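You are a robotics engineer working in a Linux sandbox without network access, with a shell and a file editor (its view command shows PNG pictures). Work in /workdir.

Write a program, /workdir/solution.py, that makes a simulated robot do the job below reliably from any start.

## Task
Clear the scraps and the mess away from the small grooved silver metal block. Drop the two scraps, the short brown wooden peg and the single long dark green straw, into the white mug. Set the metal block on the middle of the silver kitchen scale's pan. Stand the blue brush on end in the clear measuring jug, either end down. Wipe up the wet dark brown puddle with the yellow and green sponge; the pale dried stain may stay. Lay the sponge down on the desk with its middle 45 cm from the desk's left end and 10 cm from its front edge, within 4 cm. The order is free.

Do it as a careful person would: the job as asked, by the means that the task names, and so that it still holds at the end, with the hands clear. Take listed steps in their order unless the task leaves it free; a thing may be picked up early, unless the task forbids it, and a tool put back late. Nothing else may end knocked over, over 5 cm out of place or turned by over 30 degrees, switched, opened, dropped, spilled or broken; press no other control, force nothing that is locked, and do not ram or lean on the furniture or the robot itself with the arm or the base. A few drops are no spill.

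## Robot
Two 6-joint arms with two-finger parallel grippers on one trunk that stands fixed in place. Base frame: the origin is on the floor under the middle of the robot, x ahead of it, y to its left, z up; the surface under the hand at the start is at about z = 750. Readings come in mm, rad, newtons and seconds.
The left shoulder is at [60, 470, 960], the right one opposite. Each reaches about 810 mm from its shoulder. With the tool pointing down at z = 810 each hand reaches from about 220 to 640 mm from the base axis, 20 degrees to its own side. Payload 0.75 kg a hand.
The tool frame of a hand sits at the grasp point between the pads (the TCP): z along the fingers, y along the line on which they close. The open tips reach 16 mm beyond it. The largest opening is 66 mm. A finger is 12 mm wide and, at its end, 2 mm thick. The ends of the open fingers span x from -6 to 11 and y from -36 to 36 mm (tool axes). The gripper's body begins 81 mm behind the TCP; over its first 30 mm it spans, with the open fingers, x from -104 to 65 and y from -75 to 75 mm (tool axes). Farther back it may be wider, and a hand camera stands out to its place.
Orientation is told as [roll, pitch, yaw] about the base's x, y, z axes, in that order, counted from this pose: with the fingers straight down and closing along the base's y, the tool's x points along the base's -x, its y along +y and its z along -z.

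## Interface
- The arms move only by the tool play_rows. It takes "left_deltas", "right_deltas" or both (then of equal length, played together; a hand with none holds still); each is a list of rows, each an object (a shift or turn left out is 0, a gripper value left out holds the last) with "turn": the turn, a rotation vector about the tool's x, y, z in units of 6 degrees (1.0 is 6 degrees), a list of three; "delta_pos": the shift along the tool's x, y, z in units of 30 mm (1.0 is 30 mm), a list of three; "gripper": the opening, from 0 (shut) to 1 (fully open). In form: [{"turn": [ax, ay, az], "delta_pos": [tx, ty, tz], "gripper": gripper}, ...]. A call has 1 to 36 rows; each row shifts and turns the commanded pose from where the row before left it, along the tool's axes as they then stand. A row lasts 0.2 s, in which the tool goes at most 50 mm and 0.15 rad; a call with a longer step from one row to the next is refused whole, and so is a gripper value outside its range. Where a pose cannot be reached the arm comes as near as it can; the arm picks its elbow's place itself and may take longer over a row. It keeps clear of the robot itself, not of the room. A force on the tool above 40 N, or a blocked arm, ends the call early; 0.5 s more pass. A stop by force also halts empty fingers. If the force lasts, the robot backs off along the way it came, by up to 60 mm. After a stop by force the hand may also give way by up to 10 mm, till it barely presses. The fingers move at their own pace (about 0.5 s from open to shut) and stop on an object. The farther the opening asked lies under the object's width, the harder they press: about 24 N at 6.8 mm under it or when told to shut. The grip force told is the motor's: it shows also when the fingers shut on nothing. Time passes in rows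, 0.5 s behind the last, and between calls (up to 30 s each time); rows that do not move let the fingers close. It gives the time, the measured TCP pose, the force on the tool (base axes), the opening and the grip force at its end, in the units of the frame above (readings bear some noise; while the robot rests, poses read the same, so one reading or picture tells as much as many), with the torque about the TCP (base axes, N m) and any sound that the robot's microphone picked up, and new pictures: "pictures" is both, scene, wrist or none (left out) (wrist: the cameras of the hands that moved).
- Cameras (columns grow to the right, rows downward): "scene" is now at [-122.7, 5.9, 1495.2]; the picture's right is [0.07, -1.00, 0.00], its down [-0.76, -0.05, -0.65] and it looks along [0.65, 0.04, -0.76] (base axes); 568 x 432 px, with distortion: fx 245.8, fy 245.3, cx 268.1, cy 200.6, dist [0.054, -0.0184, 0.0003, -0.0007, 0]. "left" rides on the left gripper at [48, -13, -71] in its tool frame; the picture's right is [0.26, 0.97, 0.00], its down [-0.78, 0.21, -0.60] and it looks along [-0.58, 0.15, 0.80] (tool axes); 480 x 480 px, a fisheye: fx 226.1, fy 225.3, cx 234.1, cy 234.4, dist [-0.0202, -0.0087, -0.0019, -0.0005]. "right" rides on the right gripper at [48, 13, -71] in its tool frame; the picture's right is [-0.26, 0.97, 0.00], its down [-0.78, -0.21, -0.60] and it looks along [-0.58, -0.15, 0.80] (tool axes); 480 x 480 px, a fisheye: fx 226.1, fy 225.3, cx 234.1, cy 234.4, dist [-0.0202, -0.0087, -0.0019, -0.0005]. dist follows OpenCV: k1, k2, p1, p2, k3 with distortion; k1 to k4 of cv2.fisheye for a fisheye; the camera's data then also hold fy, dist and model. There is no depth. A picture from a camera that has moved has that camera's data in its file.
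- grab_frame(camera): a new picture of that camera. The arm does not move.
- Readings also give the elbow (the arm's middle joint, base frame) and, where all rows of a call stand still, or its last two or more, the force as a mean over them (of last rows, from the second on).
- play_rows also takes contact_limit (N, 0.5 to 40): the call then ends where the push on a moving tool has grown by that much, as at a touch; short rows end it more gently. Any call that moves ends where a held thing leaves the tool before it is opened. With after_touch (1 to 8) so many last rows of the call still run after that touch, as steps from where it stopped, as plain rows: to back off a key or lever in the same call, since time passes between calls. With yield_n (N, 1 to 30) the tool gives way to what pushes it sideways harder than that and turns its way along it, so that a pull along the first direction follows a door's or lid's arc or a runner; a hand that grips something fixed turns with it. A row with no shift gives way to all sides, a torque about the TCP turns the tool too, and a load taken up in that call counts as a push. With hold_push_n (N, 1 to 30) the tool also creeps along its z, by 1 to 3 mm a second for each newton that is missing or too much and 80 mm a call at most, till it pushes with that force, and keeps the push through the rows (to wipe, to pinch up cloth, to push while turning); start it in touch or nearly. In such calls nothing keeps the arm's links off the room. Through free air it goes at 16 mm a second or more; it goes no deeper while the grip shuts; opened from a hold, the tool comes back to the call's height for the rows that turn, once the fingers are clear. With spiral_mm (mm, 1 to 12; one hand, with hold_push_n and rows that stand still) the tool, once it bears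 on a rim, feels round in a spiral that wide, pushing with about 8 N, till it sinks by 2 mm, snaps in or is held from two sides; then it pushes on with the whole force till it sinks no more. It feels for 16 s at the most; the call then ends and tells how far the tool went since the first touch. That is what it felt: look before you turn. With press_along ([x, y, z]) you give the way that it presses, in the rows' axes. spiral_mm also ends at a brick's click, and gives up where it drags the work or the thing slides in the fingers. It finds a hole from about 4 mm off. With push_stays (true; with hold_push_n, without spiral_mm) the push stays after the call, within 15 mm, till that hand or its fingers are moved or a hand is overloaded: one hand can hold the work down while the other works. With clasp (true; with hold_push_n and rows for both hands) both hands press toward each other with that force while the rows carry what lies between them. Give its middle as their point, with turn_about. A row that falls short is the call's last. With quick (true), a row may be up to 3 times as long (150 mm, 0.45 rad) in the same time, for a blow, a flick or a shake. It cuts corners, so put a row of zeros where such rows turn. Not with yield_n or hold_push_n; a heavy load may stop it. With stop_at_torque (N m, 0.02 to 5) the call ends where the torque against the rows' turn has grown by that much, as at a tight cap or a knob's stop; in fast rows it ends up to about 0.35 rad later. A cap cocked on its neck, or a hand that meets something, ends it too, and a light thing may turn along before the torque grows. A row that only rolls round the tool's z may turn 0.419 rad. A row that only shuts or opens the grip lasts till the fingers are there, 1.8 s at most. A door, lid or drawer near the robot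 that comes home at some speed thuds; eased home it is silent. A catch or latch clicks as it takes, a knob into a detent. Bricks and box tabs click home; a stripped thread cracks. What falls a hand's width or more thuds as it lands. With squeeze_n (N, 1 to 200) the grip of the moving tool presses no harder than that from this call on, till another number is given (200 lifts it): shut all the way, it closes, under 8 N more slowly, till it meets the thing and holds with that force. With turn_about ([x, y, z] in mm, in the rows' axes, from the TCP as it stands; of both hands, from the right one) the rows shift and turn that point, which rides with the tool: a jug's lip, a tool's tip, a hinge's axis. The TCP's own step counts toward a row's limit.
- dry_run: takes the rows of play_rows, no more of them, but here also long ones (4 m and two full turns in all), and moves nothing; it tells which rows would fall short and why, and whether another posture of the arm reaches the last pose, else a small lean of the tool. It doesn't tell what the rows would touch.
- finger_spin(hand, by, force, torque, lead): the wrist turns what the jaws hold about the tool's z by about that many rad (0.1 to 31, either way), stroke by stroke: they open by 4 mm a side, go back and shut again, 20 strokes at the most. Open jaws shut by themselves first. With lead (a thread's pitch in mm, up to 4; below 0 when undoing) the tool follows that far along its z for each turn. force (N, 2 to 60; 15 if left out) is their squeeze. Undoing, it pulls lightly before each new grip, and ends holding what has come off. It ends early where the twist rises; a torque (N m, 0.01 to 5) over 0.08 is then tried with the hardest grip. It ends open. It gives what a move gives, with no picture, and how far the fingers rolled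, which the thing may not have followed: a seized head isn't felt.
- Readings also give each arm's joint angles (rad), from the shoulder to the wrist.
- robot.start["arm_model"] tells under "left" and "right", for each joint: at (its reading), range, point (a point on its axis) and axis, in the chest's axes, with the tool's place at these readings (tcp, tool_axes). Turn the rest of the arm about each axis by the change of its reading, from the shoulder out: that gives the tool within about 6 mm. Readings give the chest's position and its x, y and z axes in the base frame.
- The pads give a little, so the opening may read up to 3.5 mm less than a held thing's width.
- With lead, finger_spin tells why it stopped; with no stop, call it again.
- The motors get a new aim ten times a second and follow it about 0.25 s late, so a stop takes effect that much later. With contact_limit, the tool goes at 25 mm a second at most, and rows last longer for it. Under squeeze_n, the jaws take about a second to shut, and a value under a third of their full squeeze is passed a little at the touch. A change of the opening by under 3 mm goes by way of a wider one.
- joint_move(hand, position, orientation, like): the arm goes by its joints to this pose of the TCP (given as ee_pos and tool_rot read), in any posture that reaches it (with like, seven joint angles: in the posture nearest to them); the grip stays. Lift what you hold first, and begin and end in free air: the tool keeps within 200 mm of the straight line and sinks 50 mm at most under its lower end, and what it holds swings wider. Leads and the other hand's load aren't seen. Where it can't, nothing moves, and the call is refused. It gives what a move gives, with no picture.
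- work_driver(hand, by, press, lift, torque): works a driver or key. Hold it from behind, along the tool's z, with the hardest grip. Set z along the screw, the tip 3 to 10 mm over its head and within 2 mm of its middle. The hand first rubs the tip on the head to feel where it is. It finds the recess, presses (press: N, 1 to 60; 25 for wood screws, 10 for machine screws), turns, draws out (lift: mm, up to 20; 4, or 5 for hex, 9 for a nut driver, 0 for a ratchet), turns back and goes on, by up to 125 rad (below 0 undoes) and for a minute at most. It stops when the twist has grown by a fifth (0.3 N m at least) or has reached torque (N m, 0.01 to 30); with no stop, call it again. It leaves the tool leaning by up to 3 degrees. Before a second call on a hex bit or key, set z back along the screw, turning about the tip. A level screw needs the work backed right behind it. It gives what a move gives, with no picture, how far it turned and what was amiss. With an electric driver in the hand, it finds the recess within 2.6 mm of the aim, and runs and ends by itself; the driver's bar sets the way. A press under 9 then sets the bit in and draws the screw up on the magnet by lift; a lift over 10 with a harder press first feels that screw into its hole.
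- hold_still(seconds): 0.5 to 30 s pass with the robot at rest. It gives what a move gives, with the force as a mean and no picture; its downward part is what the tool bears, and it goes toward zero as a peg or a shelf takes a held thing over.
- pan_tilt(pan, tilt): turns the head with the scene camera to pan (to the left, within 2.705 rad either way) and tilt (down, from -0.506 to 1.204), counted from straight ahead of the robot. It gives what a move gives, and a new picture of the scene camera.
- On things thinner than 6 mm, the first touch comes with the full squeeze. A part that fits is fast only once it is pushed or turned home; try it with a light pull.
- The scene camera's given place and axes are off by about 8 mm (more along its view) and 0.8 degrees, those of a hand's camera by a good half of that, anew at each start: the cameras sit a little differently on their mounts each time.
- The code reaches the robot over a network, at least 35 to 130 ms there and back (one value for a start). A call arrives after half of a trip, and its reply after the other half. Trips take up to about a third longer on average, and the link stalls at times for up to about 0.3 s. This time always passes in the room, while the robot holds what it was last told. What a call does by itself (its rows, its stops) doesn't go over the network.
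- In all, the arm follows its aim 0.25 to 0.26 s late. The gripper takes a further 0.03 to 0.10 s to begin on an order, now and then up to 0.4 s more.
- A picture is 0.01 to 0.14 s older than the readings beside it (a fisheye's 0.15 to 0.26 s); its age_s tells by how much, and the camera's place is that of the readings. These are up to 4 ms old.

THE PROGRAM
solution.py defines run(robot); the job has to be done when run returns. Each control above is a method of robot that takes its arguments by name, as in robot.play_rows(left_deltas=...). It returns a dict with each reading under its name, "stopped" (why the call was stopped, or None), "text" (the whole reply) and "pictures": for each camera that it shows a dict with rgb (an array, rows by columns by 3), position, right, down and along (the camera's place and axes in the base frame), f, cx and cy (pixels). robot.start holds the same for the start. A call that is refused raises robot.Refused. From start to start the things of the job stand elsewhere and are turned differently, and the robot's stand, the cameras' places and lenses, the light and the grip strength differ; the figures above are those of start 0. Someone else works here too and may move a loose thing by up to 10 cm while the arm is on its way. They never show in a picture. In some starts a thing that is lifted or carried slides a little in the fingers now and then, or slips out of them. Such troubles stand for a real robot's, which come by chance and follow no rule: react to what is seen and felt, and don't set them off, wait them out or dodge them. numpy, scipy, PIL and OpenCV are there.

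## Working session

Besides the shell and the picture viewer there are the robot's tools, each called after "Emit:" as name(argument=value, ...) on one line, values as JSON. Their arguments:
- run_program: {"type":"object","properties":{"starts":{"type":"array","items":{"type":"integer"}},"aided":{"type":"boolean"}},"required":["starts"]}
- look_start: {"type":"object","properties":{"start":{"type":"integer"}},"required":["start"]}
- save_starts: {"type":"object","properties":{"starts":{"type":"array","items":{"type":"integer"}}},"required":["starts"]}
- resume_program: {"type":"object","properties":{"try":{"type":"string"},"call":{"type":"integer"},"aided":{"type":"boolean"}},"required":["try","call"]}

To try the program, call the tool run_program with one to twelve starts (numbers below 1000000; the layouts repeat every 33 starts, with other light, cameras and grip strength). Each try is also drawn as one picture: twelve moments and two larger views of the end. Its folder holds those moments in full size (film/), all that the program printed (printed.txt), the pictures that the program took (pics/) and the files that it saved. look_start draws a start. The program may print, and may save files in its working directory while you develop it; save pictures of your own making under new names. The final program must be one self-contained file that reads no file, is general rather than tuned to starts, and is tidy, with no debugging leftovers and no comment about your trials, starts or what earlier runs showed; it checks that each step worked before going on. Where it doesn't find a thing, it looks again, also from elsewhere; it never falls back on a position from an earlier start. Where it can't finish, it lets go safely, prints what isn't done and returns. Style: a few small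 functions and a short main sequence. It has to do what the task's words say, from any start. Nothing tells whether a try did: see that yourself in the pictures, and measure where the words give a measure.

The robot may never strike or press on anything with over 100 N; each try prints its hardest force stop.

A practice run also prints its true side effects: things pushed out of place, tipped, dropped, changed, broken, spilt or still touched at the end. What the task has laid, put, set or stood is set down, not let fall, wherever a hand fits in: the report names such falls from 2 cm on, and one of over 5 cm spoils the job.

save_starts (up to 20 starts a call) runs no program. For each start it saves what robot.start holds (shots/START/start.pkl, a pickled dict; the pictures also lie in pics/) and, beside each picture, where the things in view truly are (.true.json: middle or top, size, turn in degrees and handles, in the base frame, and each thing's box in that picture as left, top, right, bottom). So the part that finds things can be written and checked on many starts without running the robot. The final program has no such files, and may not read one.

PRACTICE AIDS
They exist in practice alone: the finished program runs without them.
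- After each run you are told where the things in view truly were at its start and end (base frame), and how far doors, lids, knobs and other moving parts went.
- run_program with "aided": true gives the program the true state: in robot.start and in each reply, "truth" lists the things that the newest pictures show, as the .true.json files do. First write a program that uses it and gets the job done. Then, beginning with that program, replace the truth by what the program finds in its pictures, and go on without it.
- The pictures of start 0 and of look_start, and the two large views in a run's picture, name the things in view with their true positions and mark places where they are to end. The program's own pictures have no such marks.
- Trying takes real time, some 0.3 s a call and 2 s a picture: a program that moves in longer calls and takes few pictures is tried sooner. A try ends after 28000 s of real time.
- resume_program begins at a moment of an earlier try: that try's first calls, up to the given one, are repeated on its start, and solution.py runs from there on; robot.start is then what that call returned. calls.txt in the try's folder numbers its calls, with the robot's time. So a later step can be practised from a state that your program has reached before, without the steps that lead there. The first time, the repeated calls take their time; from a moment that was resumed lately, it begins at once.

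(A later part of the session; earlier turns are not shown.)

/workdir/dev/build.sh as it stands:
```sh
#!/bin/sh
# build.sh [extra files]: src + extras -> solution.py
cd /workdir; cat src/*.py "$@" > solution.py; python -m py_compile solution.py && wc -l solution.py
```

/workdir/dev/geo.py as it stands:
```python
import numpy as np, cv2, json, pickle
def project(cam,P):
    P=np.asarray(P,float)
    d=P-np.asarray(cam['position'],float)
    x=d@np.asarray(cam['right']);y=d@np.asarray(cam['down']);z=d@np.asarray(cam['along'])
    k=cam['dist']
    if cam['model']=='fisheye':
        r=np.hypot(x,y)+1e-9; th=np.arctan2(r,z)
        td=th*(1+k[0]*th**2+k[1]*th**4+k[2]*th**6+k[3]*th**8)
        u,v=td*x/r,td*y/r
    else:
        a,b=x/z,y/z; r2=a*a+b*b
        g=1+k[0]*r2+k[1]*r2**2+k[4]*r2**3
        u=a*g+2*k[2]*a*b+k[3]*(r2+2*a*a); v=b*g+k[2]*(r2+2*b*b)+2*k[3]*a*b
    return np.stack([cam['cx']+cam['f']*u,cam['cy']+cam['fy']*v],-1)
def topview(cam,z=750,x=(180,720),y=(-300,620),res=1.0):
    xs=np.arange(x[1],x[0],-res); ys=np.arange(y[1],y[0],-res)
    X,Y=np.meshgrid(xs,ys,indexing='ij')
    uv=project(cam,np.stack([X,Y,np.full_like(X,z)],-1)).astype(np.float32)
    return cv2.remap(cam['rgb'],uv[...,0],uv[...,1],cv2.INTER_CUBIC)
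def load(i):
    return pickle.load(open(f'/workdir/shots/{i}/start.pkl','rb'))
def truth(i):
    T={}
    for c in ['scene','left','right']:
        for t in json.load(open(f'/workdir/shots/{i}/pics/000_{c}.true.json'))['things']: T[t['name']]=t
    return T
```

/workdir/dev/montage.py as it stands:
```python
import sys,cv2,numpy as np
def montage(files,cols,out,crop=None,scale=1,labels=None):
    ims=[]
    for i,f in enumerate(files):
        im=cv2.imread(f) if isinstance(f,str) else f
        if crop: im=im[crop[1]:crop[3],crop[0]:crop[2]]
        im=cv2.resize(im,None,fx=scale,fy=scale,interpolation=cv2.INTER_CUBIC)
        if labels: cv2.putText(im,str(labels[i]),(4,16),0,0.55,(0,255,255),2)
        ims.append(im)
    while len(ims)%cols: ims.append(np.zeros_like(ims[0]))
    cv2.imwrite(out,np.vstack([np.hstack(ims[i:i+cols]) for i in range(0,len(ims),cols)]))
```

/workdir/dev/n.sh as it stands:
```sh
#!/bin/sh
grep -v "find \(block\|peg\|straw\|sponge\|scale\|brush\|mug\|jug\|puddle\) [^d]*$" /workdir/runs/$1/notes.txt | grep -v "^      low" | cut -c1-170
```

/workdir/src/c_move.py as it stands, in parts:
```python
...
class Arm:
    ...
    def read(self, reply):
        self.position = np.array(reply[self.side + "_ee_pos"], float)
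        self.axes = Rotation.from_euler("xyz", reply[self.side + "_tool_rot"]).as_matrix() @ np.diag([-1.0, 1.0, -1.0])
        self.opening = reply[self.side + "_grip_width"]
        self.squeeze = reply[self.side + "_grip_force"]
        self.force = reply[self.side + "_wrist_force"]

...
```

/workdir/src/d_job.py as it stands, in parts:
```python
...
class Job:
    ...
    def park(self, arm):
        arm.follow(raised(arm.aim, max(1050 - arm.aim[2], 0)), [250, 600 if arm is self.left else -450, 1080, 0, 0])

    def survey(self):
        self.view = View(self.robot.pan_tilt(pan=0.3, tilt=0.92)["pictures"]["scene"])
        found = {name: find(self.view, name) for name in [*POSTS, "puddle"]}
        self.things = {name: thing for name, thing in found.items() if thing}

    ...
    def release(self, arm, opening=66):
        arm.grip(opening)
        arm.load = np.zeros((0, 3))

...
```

```bash
cd /workdir && ls runs | tail -5 && ls runs/012_start20 runs/012_start20/film && dev/n.sh 012_start20 | tail -60 && cat dev/pics.py dev/show.py dev/lib.py
```

```text
008_start0
009_start20
010_start20
011_start20
012_start20
runs/012_start20:
calls.txt
film
film.png
log.pkl
notes.txt
pics
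printed.txt
solution.py

runs/012_start20/film:
00_0s.png
01_15s.png
02_29s.png
03_44s.png
04_59s.png
05_74s.png
06_85s.png
07_97s.png
08_116s.png
09_137s.png
10_153s.png
11_162s.png
#3 picture ['scene'] t 7.3
#7 picture ['left'] t 
   find tips [-0.3 -2.2 17.9] 0.0 0.64 d [-0.3 -2.2]
   find straw [316.8 206.  753. ] 114.53 0.86 d [ 0.  -8.8]
#9 picture ['left'] t 
   find tips [ 0.3 -2.3 17.2] 0.0 0.67 d [ 0.3 -2.3]
   find straw [311.4 210.5 753. ] 115.07 0.83 d [-5.3  4.5]
miss [ -5.8  -1.9 -43.3]
down straw True [ 0.2  0.  -0.7]
held straw 4.7 33.0
#22 picture ['left'] t 
   find rim [493.  334.5 837. ] 0.0 0.61 d [ 3.2 -4.1]
upright [497.  326.4 885.5 -80.   63. ] [91.7 -2.5 36.9]
#25 picture ['scene'] t 
#29 picture ['scene'] t 
#34 picture ['left'] t 
   find rim [493.  334.5 842.2] 0.0 0.72 d [ 3.2 -4.1]
#36 picture ['scene'] t 60.1
#40 picture ['left'] t 
   find tips [ 1.  -2.5 18. ] 0.0 0.75 d [ 1.  -2.5]
   find sponge [301.5 400.  781.3] 127.0 0.72 d [ 5.6 -1.6]
#42 picture ['left'] t 
   find tips [ 0.9 -2.2 17.6] 0.0 0.73 d [ 0.9 -2.2]
   find sponge [299.2 400.6 781.3] 127.6 0.65 d [-2.2  0.6]
miss [ -4.2  -2.9 -31.2]
#44 picture ['left'] t 
   find tips [ 0.8 -2.2 18.3] 0.0 0.73 d [ 0.8 -2.2]
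   find sponge [299.2 401.9 781.3] 127.6 0.72 d [0.  1.2]
miss [  0.8  -0.6 -32.1]
down sponge False [-1.   0.3 -0.1]
#56 picture ['left'] t 
   find tips none
held sponge 47.1 5.2
#60 picture ['left'] t 
touch False [ 0.9 28.8 -5. ]
#69 picture ['scene'] t 
wiped [ -2.1 -26.6  -7.2] [-6.3, 10.9, 9.8] 47.1
#73 picture ['left'] t 
touch False [  0.8 -30.1  -5.2]
wiped [ -1.7 -25.   -7.7] [-5.7, 9.5, 7.9] 47.1
#85 picture ['left'] t 
set True [ 0.4 -1.1 -3.6]
#98 picture ['scene'] t 137.0
#102 picture ['left'] t 
   find tips none
   find handle [247.8   2.6 774.3] 276.2 0.49 d [ 14.3 -58.6]
#104 picture ['left'] t 
   find tips none
   find handle none
PRINT #104 the left hand's camera does not show the brush
#109 picture ['scene'] t 161.9
import sys,pickle,numpy as np,glob,cv2
sys.path.insert(0,'/workdir/dev')
from montage import montage
# pics.py run:call,call run:call ... 
ims=[];lab=[]
for a in sys.argv[1:]:
    d,c=a.split(':'); L=pickle.load(open(glob.glob(f'/workdir/runs/{d}')[0]+'/log.pkl','rb'))
    for i in c.split(','):
        for n,p in L[int(i)][2]['pictures'].items():
            im=p['rgb'][...,::-1].copy()
            if n=='scene': im=cv2.resize(im[50:290,150:390],(480,480),interpolation=cv2.INTER_CUBIC)
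            ims.append(im); lab.append(d.split('_')[-1]+':'+i)
montage(ims,min(3,len(ims)),'/workdir/view/m.png',labels=lab)
import sys,pickle,numpy as np,glob
np.set_printoptions(precision=1,suppress=True,linewidth=200)
d=glob.glob(f'/workdir/runs/{sys.argv[1]}')[0]; L=pickle.load(open(d+'/log.pkl','rb'))
a,b=int(sys.argv[2]),int(sys.argv[3])
for i,(n,k,r) in enumerate(L):
    if not a<=i<=b: continue
    h='right' if 'right_deltas' in k else 'left'
    if h+'_ee_pos' not in r: print(i,n,k); continue
    rows=k.get(h+'_deltas',[])
    print(i,n[:4],h[0],len(rows),{x:y for x,y in k.items() if 'deltas' not in x},'t',r['t'],'p',np.array(r[h+'_ee_pos']),'F',np.array(r[h+'_wrist_force']),'w',r[h+'_grip_width'],r[h+'_grip_force'],'q',np.degrees(r[h+'_joint angles'])[[0,1,3,4,5,6]].round(),(r['stopped'] or '')[:75])
import glob,sys,os,pickle,time
os.chdir('/workdir'); sys.path.insert(0,'/workdir/dev')
import geo
from montage import montage
for f in sorted(glob.glob('/workdir/src/*.py')): exec(compile(open(f).read(),f,'exec'))
np.set_printoptions(precision=1,suppress=True,linewidth=220)
NAMES={'straw':'long drinking straw','peg':'dowel','block':'aluminium offcut','sponge':'sponge','scale':'kitchen scale pan','brush':'dish brush','mug':'mug','jug':'measuring jug'}
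def true_pose(T,name):
    if name=='puddle': return np.array(T['desk front strip']['top'])-[340,-450,0]+[280,280,0],0
    if name=='corner': return np.array(T['desk front strip']['top'])-[340,-450,0]+[210,500,0],0
    t=T[NAMES[name]]; c=np.array(t.get('centre',t.get('top')),float); a=t.get('yaw',0)
    if name in('straw','peg'): a+=90
    if name=='scale': c=c-[18,0,0]; a=0
    if name=='mug': c=c-19*heading(a)
    if name=='jug': c=c-14.5*heading(a)
    if name=='sponge':
        k=np.array(t['corners']); d=k[1]-k[0]; a=bearing(d)+(0 if np.hypot(*d[:2])>75 else 90)
    return c,a
```

Emit:
look_start(start=20)

```text
t: 0.0
left_ee_pos: [385.8, 419.1, 1082.2]
left_tool_rot: [0.0, 0.011, 0.0]
left_wrist_force: [0.1, 0.3, 0.3]
left_moment: [0.03, -0.01, 0.02]
left_grip_width: 66.0
left_grip_force: 0.0
left_joint angles: [0.155, -0.091, 0.0, 1.602, 0.002, 1.641, 0.154]
left_elbow: [92.2, 464.9, 1263.9]
right_ee_pos: [289.9, -20.8, 1079.7]
right_tool_rot: [-0.012, 0.005, 0.0]
right_wrist_force: [0.7, 0.4, -0.2]
right_moment: [-0.04, -0.05, -0.01]
right_grip_width: 66.0
right_grip_force: 0.0
right_joint angles: [1.098, 0.668, 0.0, 0.489, 0.0, 1.998, 1.096]
right_elbow: [166.0, -262.9, 1159.1]
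chest position: [-0.0, 0.1, 959.9]
chest axes: [[1.0, 0.0, 0.0], [0.0, 1.0, 0.0], [0.0, 0.0, 1.0]]
head pan, tilt: [0.408, 0.934]
pictures: runs/013_start20/pics/000_scene.png, runs/013_start20/pics/000_right.png, runs/013_start20/pics/000_left.png
```

View /workdir/runs/013_start20/pics/000_scene.png

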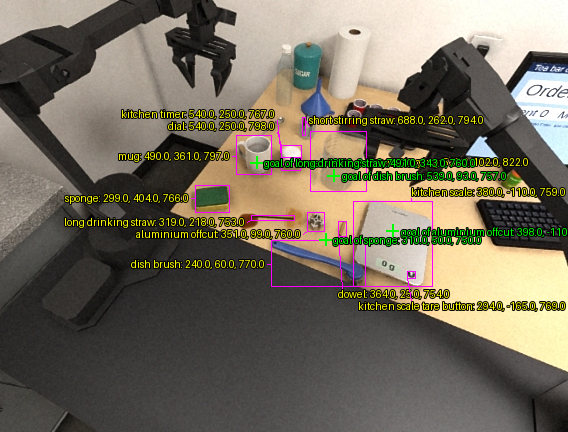

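```bash
cd /workdir && python dev/show.py 012_start20 52 97 | cut -c1-170; python dev/pics.py 012_start20:44,56,60,85,102,104
```

```text
52 play l 1 {} t 81.4 p [299.7 400.3 788.2] F [-4.6  0.9  6.4] w 65.4 0.3 q [ 16.   8. 143.  -1.  29. -36.] 
53 play l 1 {} t 82.2 p [299.7 400.5 784.6] F [-5.   0.7  5.6] w 65.4 0.1 q [ 16.   9. 143.  -1.  28. -36.] 
54 play l 1 {} t 82.9 p [299.8 400.3 781.5] F [-5.3  3.3  5.7] w 65.4 0.0 q [ 17.   9. 143.  -1.  28. -36.] 
55 play l 1 {} t 83.7 p [299.8 400.2 778.2] F [-7.3  1.6  5.2] w 65.4 0.0 q [ 17.  10. 143.  -1.  27. -36.] 
56 grab_frame {'camera': 'left'}
57 play l 3 {'squeeze_n': 200} t 85.2 p [300.4 399.9 778. ] F [-6.5 -0.1  8.2] w 47.1 5.2 q [ 16.  10. 143.  -0.  27. -36.] 
58 play l 11 {} t 87.9 p [282.6 278.3 878.4] F [-7.6  7.1 -1.1] w 46.8 4.1 q [ 41.  -1. 128.  -1.  52. -48.] 
59 play l 5 {} t 89.5 p [280.6 184.8 877.8] F [ 1.4 -0.5  5.5] w 46.8 4.4 q [ 53.  10. 114.  -1.  56. -37.] 
60 grab_frame {'camera': 'left'}
61 play l 7 {} t 91.6 p [283.3 303.1 803.8] F [ 2.  -1.9  5.3] w 46.8 5.4 q [ 37.   8. 136.  -1.  35. -52.] 
62 play l 2 {} t 92.5 p [282.7 304.2 790.4] F [ 1.5 -1.   5.8] w 46.8 4.5 q [ 37.  11. 137.  -1.  32. -52.] 
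63 play l 1 {} t 93.3 p [283.  304.9 786.8] F [ 0.8 -2.8  5.7] w 46.8 4.8 q [ 37.  12. 137.  -1.  31. -52.] 
64 play l 1 {} t 94.1 p [282.8 305.1 784. ] F [ 2.4 -1.1  6.7] w 46.8 4.3 q [ 37.  12. 137.  -1.  31. -52.] 
65 play l 1 {} t 94.8 p [282.9 304.8 780.3] F [1.6 1.3 6.4] w 46.8 4.7 q [ 37.  13. 137.  -1.  30. -52.] 
66 play l 1 {} t 95.6 p [283.2 304.8 778. ] F [0.2 0.6 7.7] w 47.1 4.7 q [ 37.  13. 137.  -1.  29. -52.] 
67 play l 1 {} t 96.4 p [283.1 303.9 775.9] F [2.2 0.1 9.9] w 47.1 5.8 q [ 37.  14. 137.  -1.  29. -52.] 
68 play l 1 {} t 97.1 p [283.4 303.3 773.7] F [ 2.3  0.2 12.2] w 47.1 5.9 q [ 37.  14. 137.  -1.  28. -52.] 
69 grab_frame {'camera': 'scene'}
70 play l 6 {} t 99.0 p [280.4 247.9 771.5] F [-6.3 10.9  9.8] w 47.1 6.1 q [ 46.  19. 129.  -1.  32. -43.] 
71 play l 4 {} t 100.3 p [277.  248.3 876.5] F [-0.4  1.  -9. ] w 47.1 5.1 q [ 46.   3. 124.  -1.  55. -43.] 
72 play l 4 {} t 101.7 p [282.6 185.2 878.4] F [ 2.2 -1.1  5.1] w 47.1 5.4 q [ 52.  10. 114.  -1.  56. -37.] 
73 grab_frame {'camera': 'left'}
74 play l 5 {} t 103.4 p [281.7 242.9 804.7] F [ 0.4 -2.6  5.6] w 47.1 4.7 q [ 46.  14. 128.  -1.  39. -43.] 
75 play l 2 {} t 104.4 p [282.6 244.8 789. ] F [ 0.4 -0.9  5.9] w 47.1 4.8 q [ 46.  16. 128.  -1.  36. -43.] 
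76 play l 1 {} t 105.1 p [282.5 244.8 785.6] F [-0.6  0.1  5.6] w 47.1 4.9 q [ 46.  17. 128.  -1.  35. -43.] 
77 play l 1 {} t 105.9 p [283.  244.8 782.8] F [ 0.6 -1.3  5.1] w 47.1 4.6 q [ 46.  17. 128.  -1.  34. -43.] 
78 play l 1 {} t 106.7 p [282.8 244.8 779.8] F [-0.2 -0.5  5.8] w 47.1 5.1 q [ 46.  18. 128.  -1.  34. -43.] 
79 play l 1 {} t 107.4 p [283.3 244.4 777.5] F [ 1.2 -0.7  7.3] w 47.1 4.8 q [ 46.  18. 128.  -1.  33. -43.] 
80 play l 1 {} t 108.2 p [283.6 244.1 775.2] F [ 0.5 -0.9  9. ] w 47.1 5.1 q [ 46.  18. 128.  -1.  33. -43.] 
81 play l 1 {} t 109.0 p [283.3 244.4 773.5] F [ 2.3 -1.5 10. ] w 47.1 5.7 q [ 46.  19. 129.  -1.  32. -43.] 
82 play l 24 {} t 114.3 p [280.8 249.5 771. ] F [-5.7  9.5  7.9] w 47.1 5.5 q [ 45.  19. 129.  -1.  32. -43.] 
83 play l 4 {} t 115.7 p [276.1 249.1 877.4] F [ 1.1  0.3 -7.7] w 47.1 5.8 q [ 46.   3. 124.  -1.  55. -43.] 
84 play l 4 {} t 117.1 p [281.8 188.3 878.7] F [ 1.6 -1.3  5.6] w 47.1 5.2 q [ 52.  10. 114.  -1.  56. -37.] 
85 grab_frame {'camera': 'left'}
86 play l 13 {} t 120.3 p [313.3  53.9 856.9] F [-8.2 13.9  0.6] w 47.1 4.9 q [59. 33. 81. -1. 67. 39.] 
87 play l 3 {} t 121.5 p [313.   48.7 802.4] F [ 1.3 -1.2  5.1] w 47.1 5.0 q [59. 39. 82. -1. 59. 39.] 
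88 play l 2 {} t 122.5 p [312.4  47.6 789.7] F [ 0.5 -1.4  5.4] w 47.1 5.5 q [59. 40. 83. -1. 57. 39.] 
89 play l 1 {} t 123.2 p [312.7  47.7 786.4] F [ 1.5 -3.1  5.9] w 47.1 5.1 q [59. 40. 83. -1. 57. 39.] 
90 play l 1 {} t 124.0 p [312.1  48.7 783.6] F [ 1.2 -2.1  5.7] w 47.1 4.8 q [59. 41. 83. -1. 56. 39.] 
91 play l 1 {} t 124.8 p [312.1  48.7 780.8] F [-0.7 -1.   6.8] w 47.1 5.3 q [59. 41. 83. -1. 56. 39.] 
92 play l 1 {} t 125.5 p [312.1  48.4 778.8] F [ 0.5 -0.9  7.5] w 47.1 5.7 q [59. 41. 83. -1. 56. 39.] 
93 play l 1 {} t 126.3 p [312.2  48.3 776.6] F [ 0.8 -1.8  7.5] w 47.1 5.2 q [59. 41. 83. -1. 55. 39.] 
94 play l 1 {} t 127.1 p [312.4  47.8 775.1] F [ 1.2 -4.4  7.5] w 47.1 5.2 q [59. 41. 83. -1. 54. 39.] 
95 play l 3 {'squeeze_n': 200} t 128.4 p [311.2  50.3 770.7] F [ 1.2 -2.4  5.4] w 66.0 0.0 q [59. 42. 84. -1. 54. 39.] 
96 play l 6 {} t 130.2 p [308.2  56.7 828.4] F [ 0.2  0.9 -8.1] w 66.0 0.1 q [59. 36. 82. -1. 65. 39.] 
97 play l 26 {} t 136.0 p [ 248.7  596.2 1078.3] F [-6.2 -3.8 -7.2] w 66.0 0.1 q [-34. -25. 111.   0.  94. -34.] 
```

View /workdir/view/m.png

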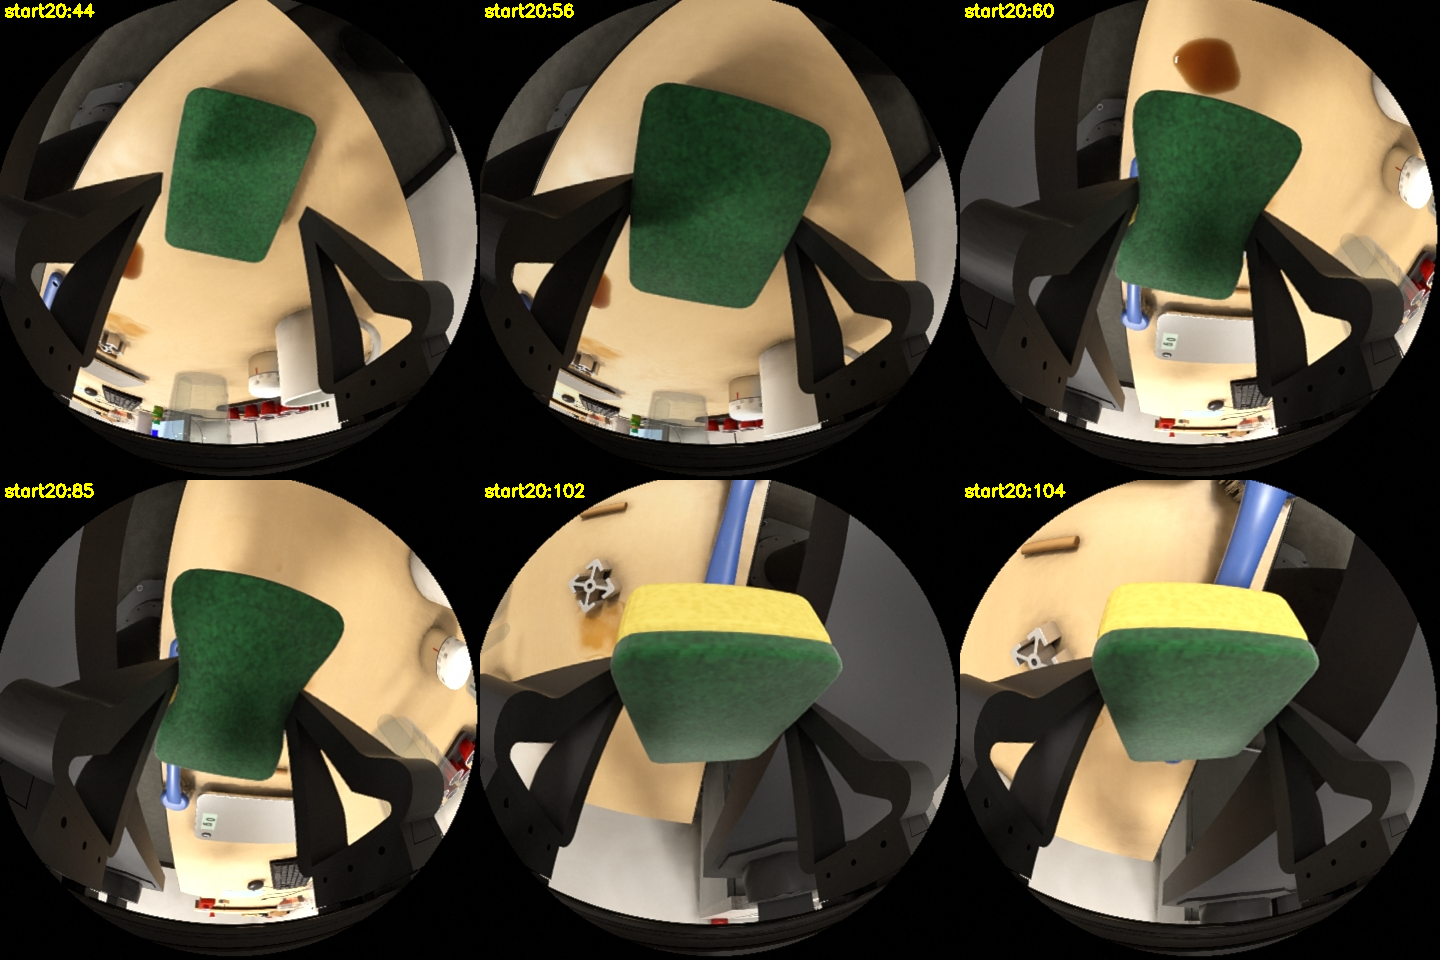

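```bash
cd /workdir && cat > dev/exp5.py <<'EOF'


def run(robot):
    job = Job(robot)
    job.park(job.left); job.park(job.right)
    for step in (job.stand_brush,):
      for attempt in range(2):
        job.survey()
        try:
            step()
            break
        except Setback as why:
            print(why)
            for arm in (job.left, job.right):
                job.release(arm); job.park(arm)
    job.survey()
EOF
dev/build.sh dev/exp5.py dev/hook.py
```

```text
795 solution.py
```

Emit:
run_program(starts=[20,5])

```text
start 20: the program ran to its end; ended at 58 s after 33 calls; force stops 0; side effects: jug tipped; jug was pushed out of place; sponge was laid on the spill, not wiped over it; picture: runs/014_start20/film.png
truly, at the start (base frame, mm): dowel middle [364.0, 25.0, 754.0], turned -90.0 degrees; mug middle [490.0, 361.0, 797.0], turned 92.0 degrees; long drinking straw middle [319.0, 218.0, 753.0], turned 20.0 degrees; aluminium offcut middle [351.0, 99.0, 760.0], turned 138.0 degrees; kitchen scale pan top [398.0, -110.0, 768.0], turned -90.0 degrees; dish brush middle [240.0, 60.0, 770.0], turned -90.0 degrees; measuring jug middle [527.0, 102.0, 822.0], turned 143.0 degrees; sponge middle [299.0, 404.0, 766.0]; desk front strip top [340.0, -450.0, 750.0], turned -90.0 degrees; kitchen scale tare button middle [294.0, -165.0, 769.0], slid to -0.0 (shut 0.0, open 2.0); kitchen scale middle [380.0, -110.0, 759.0], turned -90.0 degrees; dial middle [540.0, 250.0, 798.0], turned to 0.0 degrees (shut 0.0, open 355.0); kitchen timer middle [540.0, 250.0, 767.0], turned -90.0 degrees; short stirring straw middle [688.0, 262.0, 794.0], turned -90.0 degrees
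truly, at the end (base frame, mm): dowel middle [364.0, 25.0, 754.0], turned -90.0 degrees; mug middle [490.0, 361.0, 797.0], turned 92.0 degrees; long drinking straw middle [319.0, 218.0, 753.0], turned 20.0 degrees; aluminium offcut middle [351.0, 99.0, 760.0], turned 138.0 degrees; kitchen scale pan top [398.0, -110.0, 768.0], turned -90.0 degrees; dish brush middle [532.0, -95.0, 773.0], turned 88.0 degrees; measuring jug middle [523.0, -30.0, 812.0], turned -178.0 degrees; sponge middle [299.0, 404.0, 766.0]; desk front strip top [340.0, -450.0, 750.0], turned -90.0 degrees; control key middle [505.0, -368.0, 770.0], slid to -0.0 (shut 0.0, open 3.0); function key middle [514.0, -392.0, 770.0], slid to -0.0 (shut 0.0, open 3.0); alt key middle [522.0, -415.0, 770.0], slid to -0.0 (shut 0.0, open 3.0); shift key middle [525.0, -368.0, 771.0], slid to -0.0 (shut 0.0, open 3.0); kitchen scale tare button middle [294.0, -165.0, 769.0], slid to -0.0 (shut 0.0, open 2.0); letter z key middle [536.0, -397.0, 771.0], slid to -0.0 (shut 0.0, open 3.0); letter x key middle [542.0, -415.0, 771.0], slid to -0.0 (shut 0.0, open 3.0)
truly, parts that move: kitchen scale tare button slides from 0 (shut) to 2 (open) mm: -0 at the start, -0 to -0 on the way, -0 at the end; dial turns from 0 (shut) to 355 (open) degrees: 0 at the start, 0 to 0 on the way, 0 at the end; control key slides from 0 (shut) to 3 (open) mm: -0 at the start, -0 to -0 on the way, -0 at the end; function key slides from 0 (shut) to 3 (open) mm: -0 at the start, -0 to -0 on the way, -0 at the end; alt key slides from 0 (shut) to 3 (open) mm: -0 at the start, -0 to -0 on the way, -0 at the end; shift key slides from 0 (shut) to 3 (open) mm: -0 at the start, -0 to -0 on the way, -0 at the end; letter z key slides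 from 0 (shut) to 3 (open) mm: -0 at the start, -0 to -0 on the way, -0 at the end; letter x key slides from 0 (shut) to 3 (open) mm: -0 at the start, -0 to -0 on the way, -0 at the end

start 5: the program ran to its end; ended at 64 s after 46 calls; force stops 0; side effects: sponge was laid on the spill, not wiped over it; picture: runs/014_start5/film.png
truly, at the start (base frame, mm): dowel middle [364.0, 75.0, 754.0], turned -90.0 degrees; mug middle [437.0, 277.0, 797.0], turned -2.0 degrees; long drinking straw middle [319.0, 268.0, 753.0], turned 20.0 degrees; aluminium offcut middle [432.0, 79.0, 760.0], turned 53.0 degrees; kitchen scale pan top [398.0, -60.0, 768.0], turned -90.0 degrees; dish brush middle [240.0, 110.0, 770.0], turned -90.0 degrees; measuring jug middle [608.0, 135.0, 822.0], turned 62.0 degrees; sponge middle [436.0, 465.0, 766.0]; desk front strip top [340.0, -400.0, 750.0], turned -90.0 degrees; dial middle [540.0, 300.0, 798.0], turned to 0.0 degrees (shut 0.0, open 355.0); kitchen timer middle [540.0, 300.0, 767.0], turned -90.0 degrees
truly, at the end (base frame, mm): dowel middle [364.0, 75.0, 754.0], turned -90.0 degrees; mug middle [437.0, 277.0, 797.0], turned -2.0 degrees; long drinking straw middle [319.0, 268.0, 753.0], turned 20.0 degrees; aluminium offcut middle [432.0, 79.0, 760.0], turned 53.0 degrees; kitchen scale pan top [398.0, -60.0, 768.0], turned -90.0 degrees; dish brush middle [589.0, 144.0, 861.0], turned -87.0 degrees; measuring jug middle [605.0, 127.0, 822.0], turned 56.0 degrees; sponge middle [436.0, 465.0, 766.0]; desk front strip top [340.0, -400.0, 750.0], turned -90.0 degrees; alt key middle [522.0, -365.0, 770.0], slid to -0.0 (shut 0.0, open 3.0); function key middle [514.0, -342.0, 770.0],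 slid to -0.0 (shut 0.0, open 3.0); control key middle [505.0, -318.0, 770.0], slid to -0.0 (shut 0.0, open 3.0); computer mouse middle [510.0, -595.0, 769.0], turned -174.0 degrees; space key middle [548.0, -438.0, 770.0], slid to -0.0 (shut 0.0, open 3.0); letter z key middle [536.0, -347.0, 771.0], slid to -0.0 (shut 0.0, open 3.0); letter x key middle [542.0, -365.0, 771.0], slid to -0.0 (shut 0.0, open 3.0)
truly, parts that move: dial turns from 0 (shut) to 355 (open) degrees: 0 at the start, 0 to 0 on the way, 0 at the end; alt key slides from 0 (shut) to 3 (open) mm: -0 at the start, -0 to -0 on the way, -0 at the end; function key slides from 0 (shut) to 3 (open) mm: -0 at the start, -0 to -0 on the way, -0 at the end; control key slides from 0 (shut) to 3 (open) mm: -0 at the start, -0 to -0 on the way, -0 at the end; space key slides from 0 (shut) to 3 (open) mm: -0 at the start, -0 to -0 on the way, -0 at the end; letter z key slides from 0 (shut) to 3 (open) mm: -0 at the start, -0 to -0 on the way, -0 at the end; letter x key slides from 0 (shut) to 3 (open) mm: -0 at the start, -0 to -0 on the way, -0 at the end; kitchen scale tare button slides from 0 (shut) to 2 (open) mm: -0 at the start, -0 to -0 on the way, -0 at the end
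```

View /workdir/runs/014_start20/film.png

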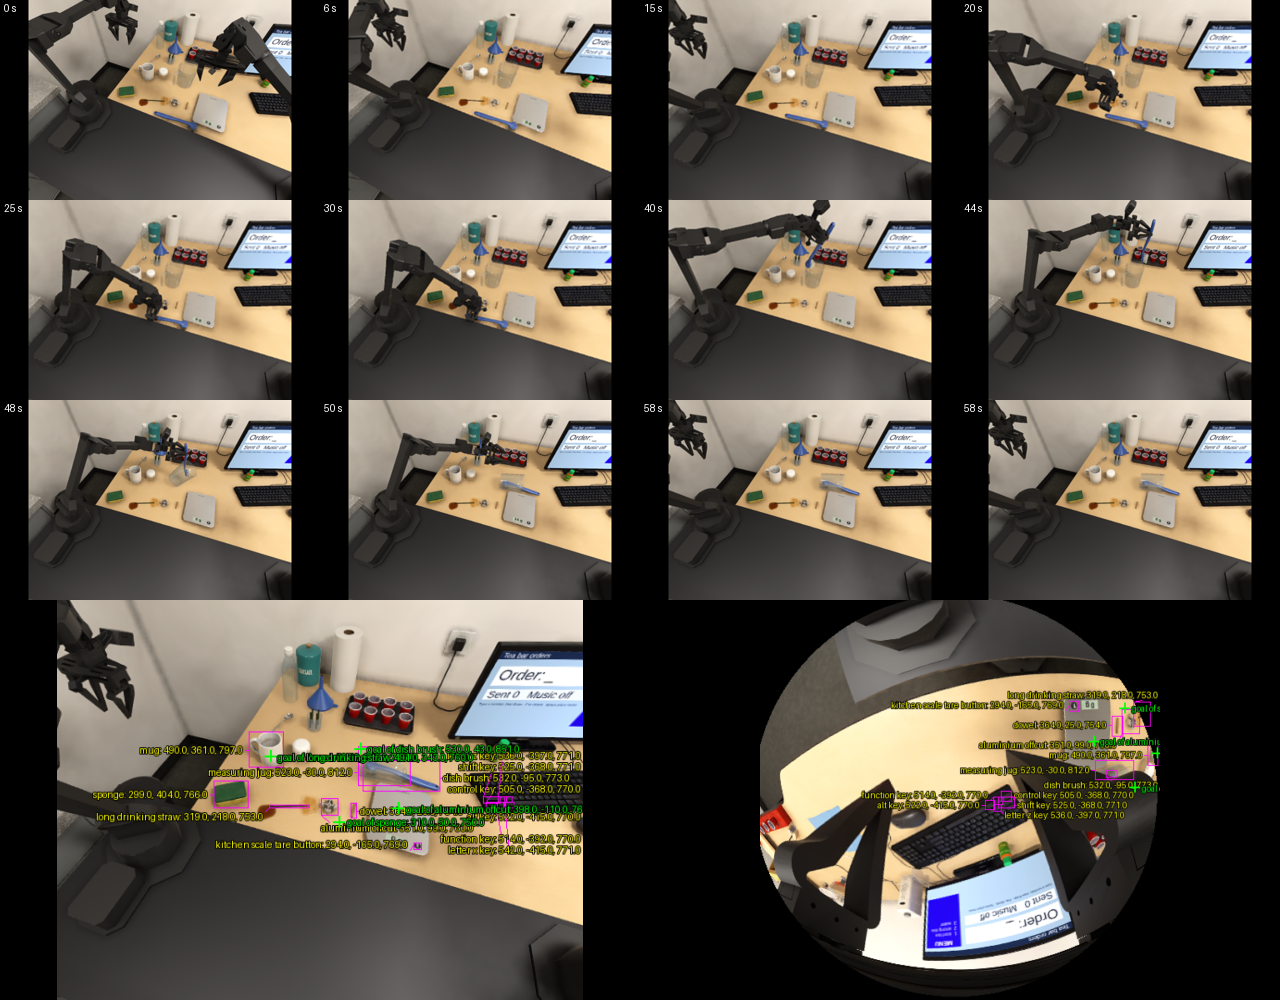

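```bash
cd /workdir && dev/n.sh 014_start20; grep "find jug" runs/014_start20/notes.txt; python dev/show.py 014_start20 15 33 | cut -c1-170; dev/n.sh 014_start5; grep "find jug" runs/014_start5/notes.txt; python dev/show.py 014_start5 15 46 | cut -c1-170
```

```text
#3 picture ['scene'] t 7.3
#7 picture ['left'] t 
   find tips none
   find handle [243.   39.8 775. ] 274.38 0.9 d [  9.3 -23.7]
#9 picture ['left'] t 
   find tips none
   find handle [240.1  36.9 775. ] 274.13 0.95 d [-2.9 -2.9]
miss [ -3.1   3.9 -42.9]
down brush False [ 0.   0.2 -0.3]
held brush 23.9 32.5
#20 picture ['scene'] t 
upright [543.1  56.  962.7 -80.   83. ] [203.9  -0.4  18.9]
#24 picture ['scene'] t 
touch True [ 1.  -0.5 49. ]
#28 picture ['scene'] t 
#30 picture ['scene'] t 
#33 picture ['scene'] t 58.2
   find jug [535.3  88.5 750. ] 0.0 0.08
   find jug [488.2 350.5 750. ] 0.0 0.06
15 play l 1 {} t 27.3 p [235.3 114.6 774. ] F [ 1.5 -2.5  5.2] w 44.0 0.1 q [ 63.  26. 114.   2.  35. 156.] 
16 play l 1 {} t 28.1 p [234.7 115.6 771.2] F [ 0.7 -1.8  5.2] w 44.0 0.1 q [ 63.  27. 114.   2.  35. 156.] 
17 play l 1 {} t 28.8 p [234.5 115.8 769.4] F [ 0.  -0.7  5.6] w 44.0 0.0 q [ 63.  27. 114.   2.  34. 156.] 
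18 play l 3 {'squeeze_n': 200} t 30.2 p [234.  116.4 768.6] F [-0.4  0.3  5.8] w 23.9 32.5 q [ 63.  27. 114.   2.  34. 156.] 
19 play l 9 {} t 32.5 p [229.1 121.9 853.3] F [-0.1 -0.6 -9.3] w 23.9 32.9 q [ 63.  16. 111.   1.  51. 157.] 
20 grab_frame {'camera': 'scene'}
21 play l 36 {} t 40.4 p [ 478.5   63.1 1146.7] F [ 10.2 -11.8   3.7] w 23.9 32.9 q [45.  9. 82. -5. 26.  5.] 
22 play l 7 {} t 42.4 p [ 542.1   54.6 1158.4] F [-16.2   8.1  -5.7] w 23.9 33.6 q [ 26.  29.  62.  81.  54. -85.] 
23 play l 3 {} t 43.5 p [ 540.4   54.  1129.4] F [ 3.8 -0.2  3.8] w 23.9 33.0 q [ 26.  30.  67.  85.  53. -93.] 
24 grab_frame {'camera': 'scene'}
25 play l 12 {} t 46.6 p [ 543.6   53.  1012.5] F [ 1.4 -2.4 14.4] w 23.9 32.7 q [  26.   38.   78.  102.   55. -119.] 
26 play l 1 {} t 47.3 p [ 543.7   54.  1012.1] F [ 4.9 -3.3 15.2] w 23.9 33.4 q [  26.   38.   79.  103.   56. -120.] 
27 play l 1 {} t 48.1 p [ 544.1   55.5 1011.7] F [ 7.5 -5.1 16.6] w 23.9 33.0 q [  26.   38.   79.  103.   56. -121.] 
28 grab_frame {'camera': 'scene'}
29 play l 3 {'squeeze_n': 200} t 49.5 p [541.9  57.1 982.9] F [-4.5  2.4  3.2] w 66.0 0.0 q [  26.   39.   80.  102.   55. -121.] 
30 grab_frame {'camera': 'scene'}
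31 play l 10 {} t 52.2 p [528.8 142.8 997.4] F [15.2 -7.  -5. ] w 66.0 0.0 q [  17.   30.   93.   98.   63. -122.] 
32 play l 22 {} t 57.1 p [ 249.4  595.8 1079.7] F [-5.7 -4.6 -7.8] w 66.0 0.0 q [-34. -25. 111.   1.  94. -34.] 
33 pan_ l 0 {'pan': 0.3, 'tilt': 0.92} t 58.2 p [ 248.6  596.9 1080. ] F [-7.3 -4.7 -7.4] w 66.0 0.1 q [-35. -25. 111.   1.  94. -35.] 
#3 picture ['scene'] t 4.8
#7 picture ['left'] t 
   find tips none
   find handle [237.   98.4 775. ] 269.08 0.93 d [ 11.8 -13.6]
#9 picture ['left'] t 
   find tips none
   find handle [239.2  96.8 775. ] 269.0 0.96 d [ 2.1 -1.6]
miss [ -0.2  -2.1 -41.1]
down brush False [-0.8  2.  -0.9]
held brush 24.1 31.9
#19 picture ['scene'] t 
upright [601.5  95.9 962.5 -70.   83. ] [203.7  -1.1  18.8]
#23 picture ['scene'] t 
touch True [ -0.2  -0.1 -13.2]
#41 picture ['scene'] t 
#43 picture ['scene'] t 
#46 picture ['scene'] t 64.4
   find jug [584.4 116.5 750. ] 0.0 0.07
   find jug [579.3 110.  750. ] 0.0 0.05
15 play l 1 {} t 24.3 p [239.7 177.6 772.5] F [-4.1  7.8  6.3] w 44.0 0.1 q [ 57.  21. 125.   4.  30. 142.] 
16 play l 1 {} t 25.0 p [239.7 177.7 768.8] F [-5.4  9.5  6.4] w 44.0 0.1 q [ 57.  21. 125.   5.  30. 142.] 
17 play l 3 {'squeeze_n': 200} t 26.4 p [239.4 176.4 768.5] F [-5.5  6.6  5.6] w 24.1 31.9 q [ 57.  21. 125.   5.  30. 142.] 
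18 play l 9 {} t 28.8 p [236.7 179.5 855.1] F [  0.    1.8 -11.3] w 24.0 32.4 q [ 57.   8. 122.   3.  47. 144.] 
19 grab_frame {'camera': 'scene'}
20 play l 36 {} t 36.6 p [ 540.7  108.8 1158.5] F [-10.9   7.4  -2.7] w 24.0 31.7 q [ 34.  12.  80.  26.  23. -29.] 
21 play l 5 {} t 38.1 p [ 600.6   95.7 1159.1] F [-23.4   8.9  -6.1] w 24.0 32.7 q [ 22.  32.  58.  79.  48. -82.] 
22 play l 3 {} t 39.3 p [ 598.    95.1 1125.4] F [ 9.5 -3.2  4.4] w 24.0 32.0 q [ 22.  32.  64.  85.  48. -91.] 
23 grab_frame {'camera': 'scene'}
24 play l 12 {} t 42.4 p [601.9  96.6 992.1] F [ 0.3 -0.8  5.2] w 24.0 31.8 q [  22.   40.   76.  103.   49. -119.] 
25 play l 1 {} t 43.1 p [602.3  96.7 989.6] F [ 2.6 -2.1  4.5] w 24.0 31.4 q [  22.   41.   76.  103.   49. -119.] 
26 play l 1 {} t 43.9 p [602.2  97.1 987.3] F [ 4.7 -1.8  5.4] w 24.0 32.2 q [  22.   41.   76.  104.   49. -120.] 
27 play l 1 {} t 44.6 p [602.4  96.9 984.5] F [ 5.1 -1.1  5.2] w 24.0 32.9 q [  22.   41.   76.  104.   49. -121.] 
28 play l 1 {} t 45.4 p [601.9  97.5 981.8] F [ 5.2 -1.7  4.7] w 24.0 32.8 q [  22.   41.   76.  105.   50. -121.] 
29 play l 1 {} t 46.1 p [601.2  96.4 977.3] F [0.9 0.4 3.7] w 24.0 32.1 q [  22.   42.   76.  105.   50. -122.] 
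30 play l 1 {} t 46.9 p [601.3  96.1 975. ] F [ 0.3 -0.1  5. ] w 24.0 31.5 q [  22.   42.   77.  105.   50. -122.] 
31 play l 1 {} t 47.6 p [601.5  95.7 972.8] F [ 4.5 -1.4  5.2] w 24.0 32.7 q [  22.   42.   77.  106.   50. -123.] 
32 play l 1 {} t 48.4 p [601.6  95.4 969.6] F [ 5.8 -1.7  5.3] w 24.0 31.9 q [  22.   42.   77.  106.   50. -123.] 
33 play l 1 {} t 49.1 p [601.1  95.2 966.7] F [ 4.3 -0.9  5.3] w 24.0 31.9 q [  22.   43.   77.  106.   50. -123.] 
34 play l 1 {} t 49.9 p [601.1  95.3 963.7] F [ 4.8 -2.5  5.2] w 24.0 31.6 q [  22.   43.   77.  107.   50. -124.] 
35 play l 1 {} t 50.6 p [600.5  95.2 961.4] F [ 2.8 -2.4  5.4] w 24.0 31.7 q [  22.   43.   77.  107.   50. -124.] 
36 play l 1 {} t 51.4 p [600.5  95.1 957.9] F [ 3.  -2.   5.3] w 24.0 32.1 q [  22.   44.   77.  107.   50. -125.] 
37 play l 1 {} t 52.1 p [600.6  95.7 951.7] F [-2.8  1.3  4.2] w 24.0 31.9 q [  22.   44.   77.  107.   50. -125.] 
38 play l 1 {} t 52.9 p [600.8  95.9 949.6] F [-7.3  2.8  5.2] w 24.0 32.5 q [  22.   44.   77.  107.   50. -125.] 
39 play l 1 {} t 53.6 p [601.1  95.9 949.5] F [-10.2   3.9   7.2] w 24.0 31.9 q [  22.   45.   77.  108.   51. -125.] 
40 play l 1 {} t 54.4 p [601.3  95.8 949.3] F [-12.8   4.2   7.4] w 24.0 31.9 q [  22.   45.   77.  108.   51. -126.] 
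41 grab_frame {'camera': 'scene'}
42 play l 3 {'squeeze_n': 200} t 55.8 p [601.7  96.  946.6] F [-8.   3.6  6.3] w 66.0 0.0 q [  22.   45.   77.  108.   51. -126.] 
43 grab_frame {'camera': 'scene'}
44 play l 10 {} t 58.4 p [573.7 177.3 954.6] F [19.1 -5.5 -7.6] w 66.0 0.1 q [  14.   36.   93.  105.   58. -129.] 
45 play l 22 {} t 63.3 p [ 249.4  595.4 1079.5] F [ -8.1  -5.7 -10.4] w 66.0 0.1 q [-34. -25. 111.   1.  94. -34.] 
46 pan_ l 0 {'pan': 0.3, 'tilt': 0.92} t 64.4 p [ 249.2  596.6 1079.8] F [-7.1 -6.  -9.6] w 66.0 0.0 q [-34. -25. 111.   1.  94. -34.] 
```

```bash
cd /workdir && cat > dev/crop.py <<'EOF'
import sys,pickle,numpy as np,glob,cv2
sys.path.insert(0,'/workdir/dev')
from montage import montage
# crop.py x0,y0,size run:call,call ...
x0,y0,s=map(int,sys.argv[1].split(','))
ims=[];lab=[]
for a in sys.argv[2:]:
    d,c=a.split(':'); L=pickle.load(open(glob.glob(f'/workdir/runs/{d}')[0]+'/log.pkl','rb'))
    for i in c.split(','):
        for n,p in L[int(i)][2]['pictures'].items():
            im=p['rgb'][...,::-1].copy()
            if n=='scene': im=cv2.resize(im[y0:y0+s,x0:x0+s],(480,480),interpolation=cv2.INTER_CUBIC)
            ims.append(im); lab.append(d.split('_')[-1]+':'+i)
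montage(ims,min(3,len(ims)),'/workdir/view/m.png',labels=lab)
EOF
python dev/crop.py 220,20,200 014_start20:24,28,30 014_start5:23,41,46
```

```text
(no output)
```

View /workdir/view/m.png

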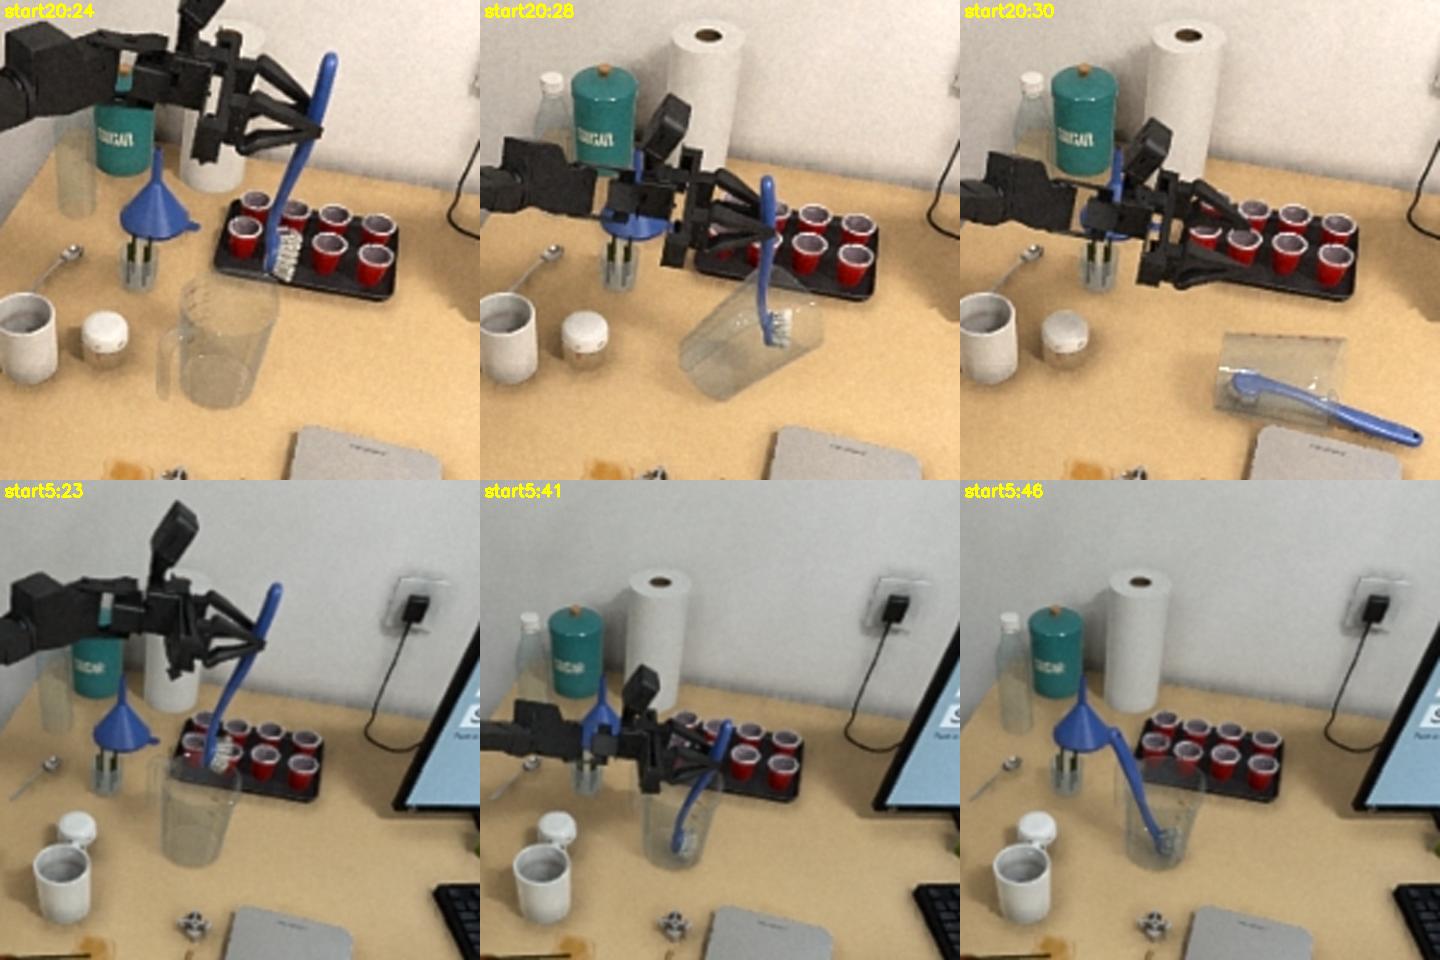

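```bash
cd /workdir && cat dev/t_scene.py dev/geo.py; ls shots | wc -l; cat > dev/chk10.py <<'EOF'
exec(open('/workdir/dev/lib.py').read())
import json
for s in range(33):
    T={t['name']:t for t in json.load(open(glob.glob(f'shots/{s}/pics/*scene.true.json')[0]))} if False else geo.truth(s) if hasattr(geo,'truth') else None
    print(s, T is None); break
EOF
ls shots/0 shots/0/pics
```

```text
from lib import *
from multiprocessing import Pool
names=sys.argv[2:] or list(MODELS)
def one(i):
    T=geo.truth(i); v=View(geo.load(i)['pictures']['scene']); out={}
    for n in dict.fromkeys(['sponge','puddle','straw','scale']+names):
        t=time.time(); f=find(v,n) if n in names else find(v,n,true_pose(T,n)[0],35); c,a=true_pose(T,n)
        out[n]=(np.r_[(f.at-c)[:2],wrap(f.angle-a,MODELS[n].period or 1e-9),f.score,time.time()-t,c[:2]] if f else np.full(7,np.nan))
    # remove the camera's own error with a similarity fitted to four landmarks
    K=np.array([out[n] for n in('sponge','puddle','straw','scale')]); z=K[:,5]+1j*K[:,6]; w=K[:,0]+1j*K[:,1]
    A=np.c_[z,np.ones(4)]; s=np.linalg.lstsq(A,w,rcond=None)[0]
    for n in out:
        e=out[n][0]+1j*out[n][1]-(s[0]*(out[n][5]+1j*out[n][6])+s[1]); out[n]=np.r_[e.real,e.imag,out[n][2:5],out[n][:2]]
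    return out
ids=list(range(int(sys.argv[1])))
with Pool(2) as p: R=p.map(one,ids)
for n in names:
    E=np.array([r[n] for r in R]); bad=~(np.hypot(E[:,0],E[:,1])<15); G=E[~bad] if (~bad).any() else E
    print(f'{n:7s} mean',G[:,:3].mean(0),'sd',G[:,:3].std(0),'max',abs(G[:,:3]).max(0),'raw max',abs(G[:,5:]).max(0),'score %.2f/%.2f/%.2f'%(G[:,3].min(),np.median(G[:,3]),G[:,3].max()),'t %.1f'%G[:,4].mean(),'BAD',[(i,int(E[i,0]),int(E[i,1]),round(float(E[i,3]),2)) for i in np.where(bad)[0].tolist() if E[i,0]==E[i,0]][:12],bad.sum())
import numpy as np, cv2, json, pickle
def project(cam,P):
    P=np.asarray(P,float)
    d=P-np.asarray(cam['position'],float)
    x=d@np.asarray(cam['right']);y=d@np.asarray(cam['down']);z=d@np.asarray(cam['along'])
    k=cam['dist']
    if cam['model']=='fisheye':
        r=np.hypot(x,y)+1e-9; th=np.arctan2(r,z)
        td=th*(1+k[0]*th**2+k[1]*th**4+k[2]*th**6+k[3]*th**8)
        u,v=td*x/r,td*y/r
    else:
        a,b=x/z,y/z; r2=a*a+b*b
        g=1+k[0]*r2+k[1]*r2**2+k[4]*r2**3
        u=a*g+2*k[2]*a*b+k[3]*(r2+2*a*a); v=b*g+k[2]*(r2+2*b*b)+2*k[3]*a*b
    return np.stack([cam['cx']+cam['f']*u,cam['cy']+cam['fy']*v],-1)
def topview(cam,z=750,x=(180,720),y=(-300,620),res=1.0):
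    xs=np.arange(x[1],x[0],-res); ys=np.arange(y[1],y[0],-res)
    X,Y=np.meshgrid(xs,ys,indexing='ij')
    uv=project(cam,np.stack([X,Y,np.full_like(X,z)],-1)).astype(np.float32)
    return cv2.remap(cam['rgb'],uv[...,0],uv[...,1],cv2.INTER_CUBIC)
def load(i):
    return pickle.load(open(f'/workdir/shots/{i}/start.pkl','rb'))
def truth(i):
    T={}
    for c in ['scene','left','right']:
        for t in json.load(open(f'/workdir/shots/{i}/pics/000_{c}.true.json'))['things']: T[t['name']]=t
    return T
73
shots/0:
pics
start.pkl

shots/0/pics:
000_left.json
000_left.png
000_left.true.json
000_right.json
000_right.png
000_right.true.json
000_scene.json
000_scene.png
000_scene.true.json
```

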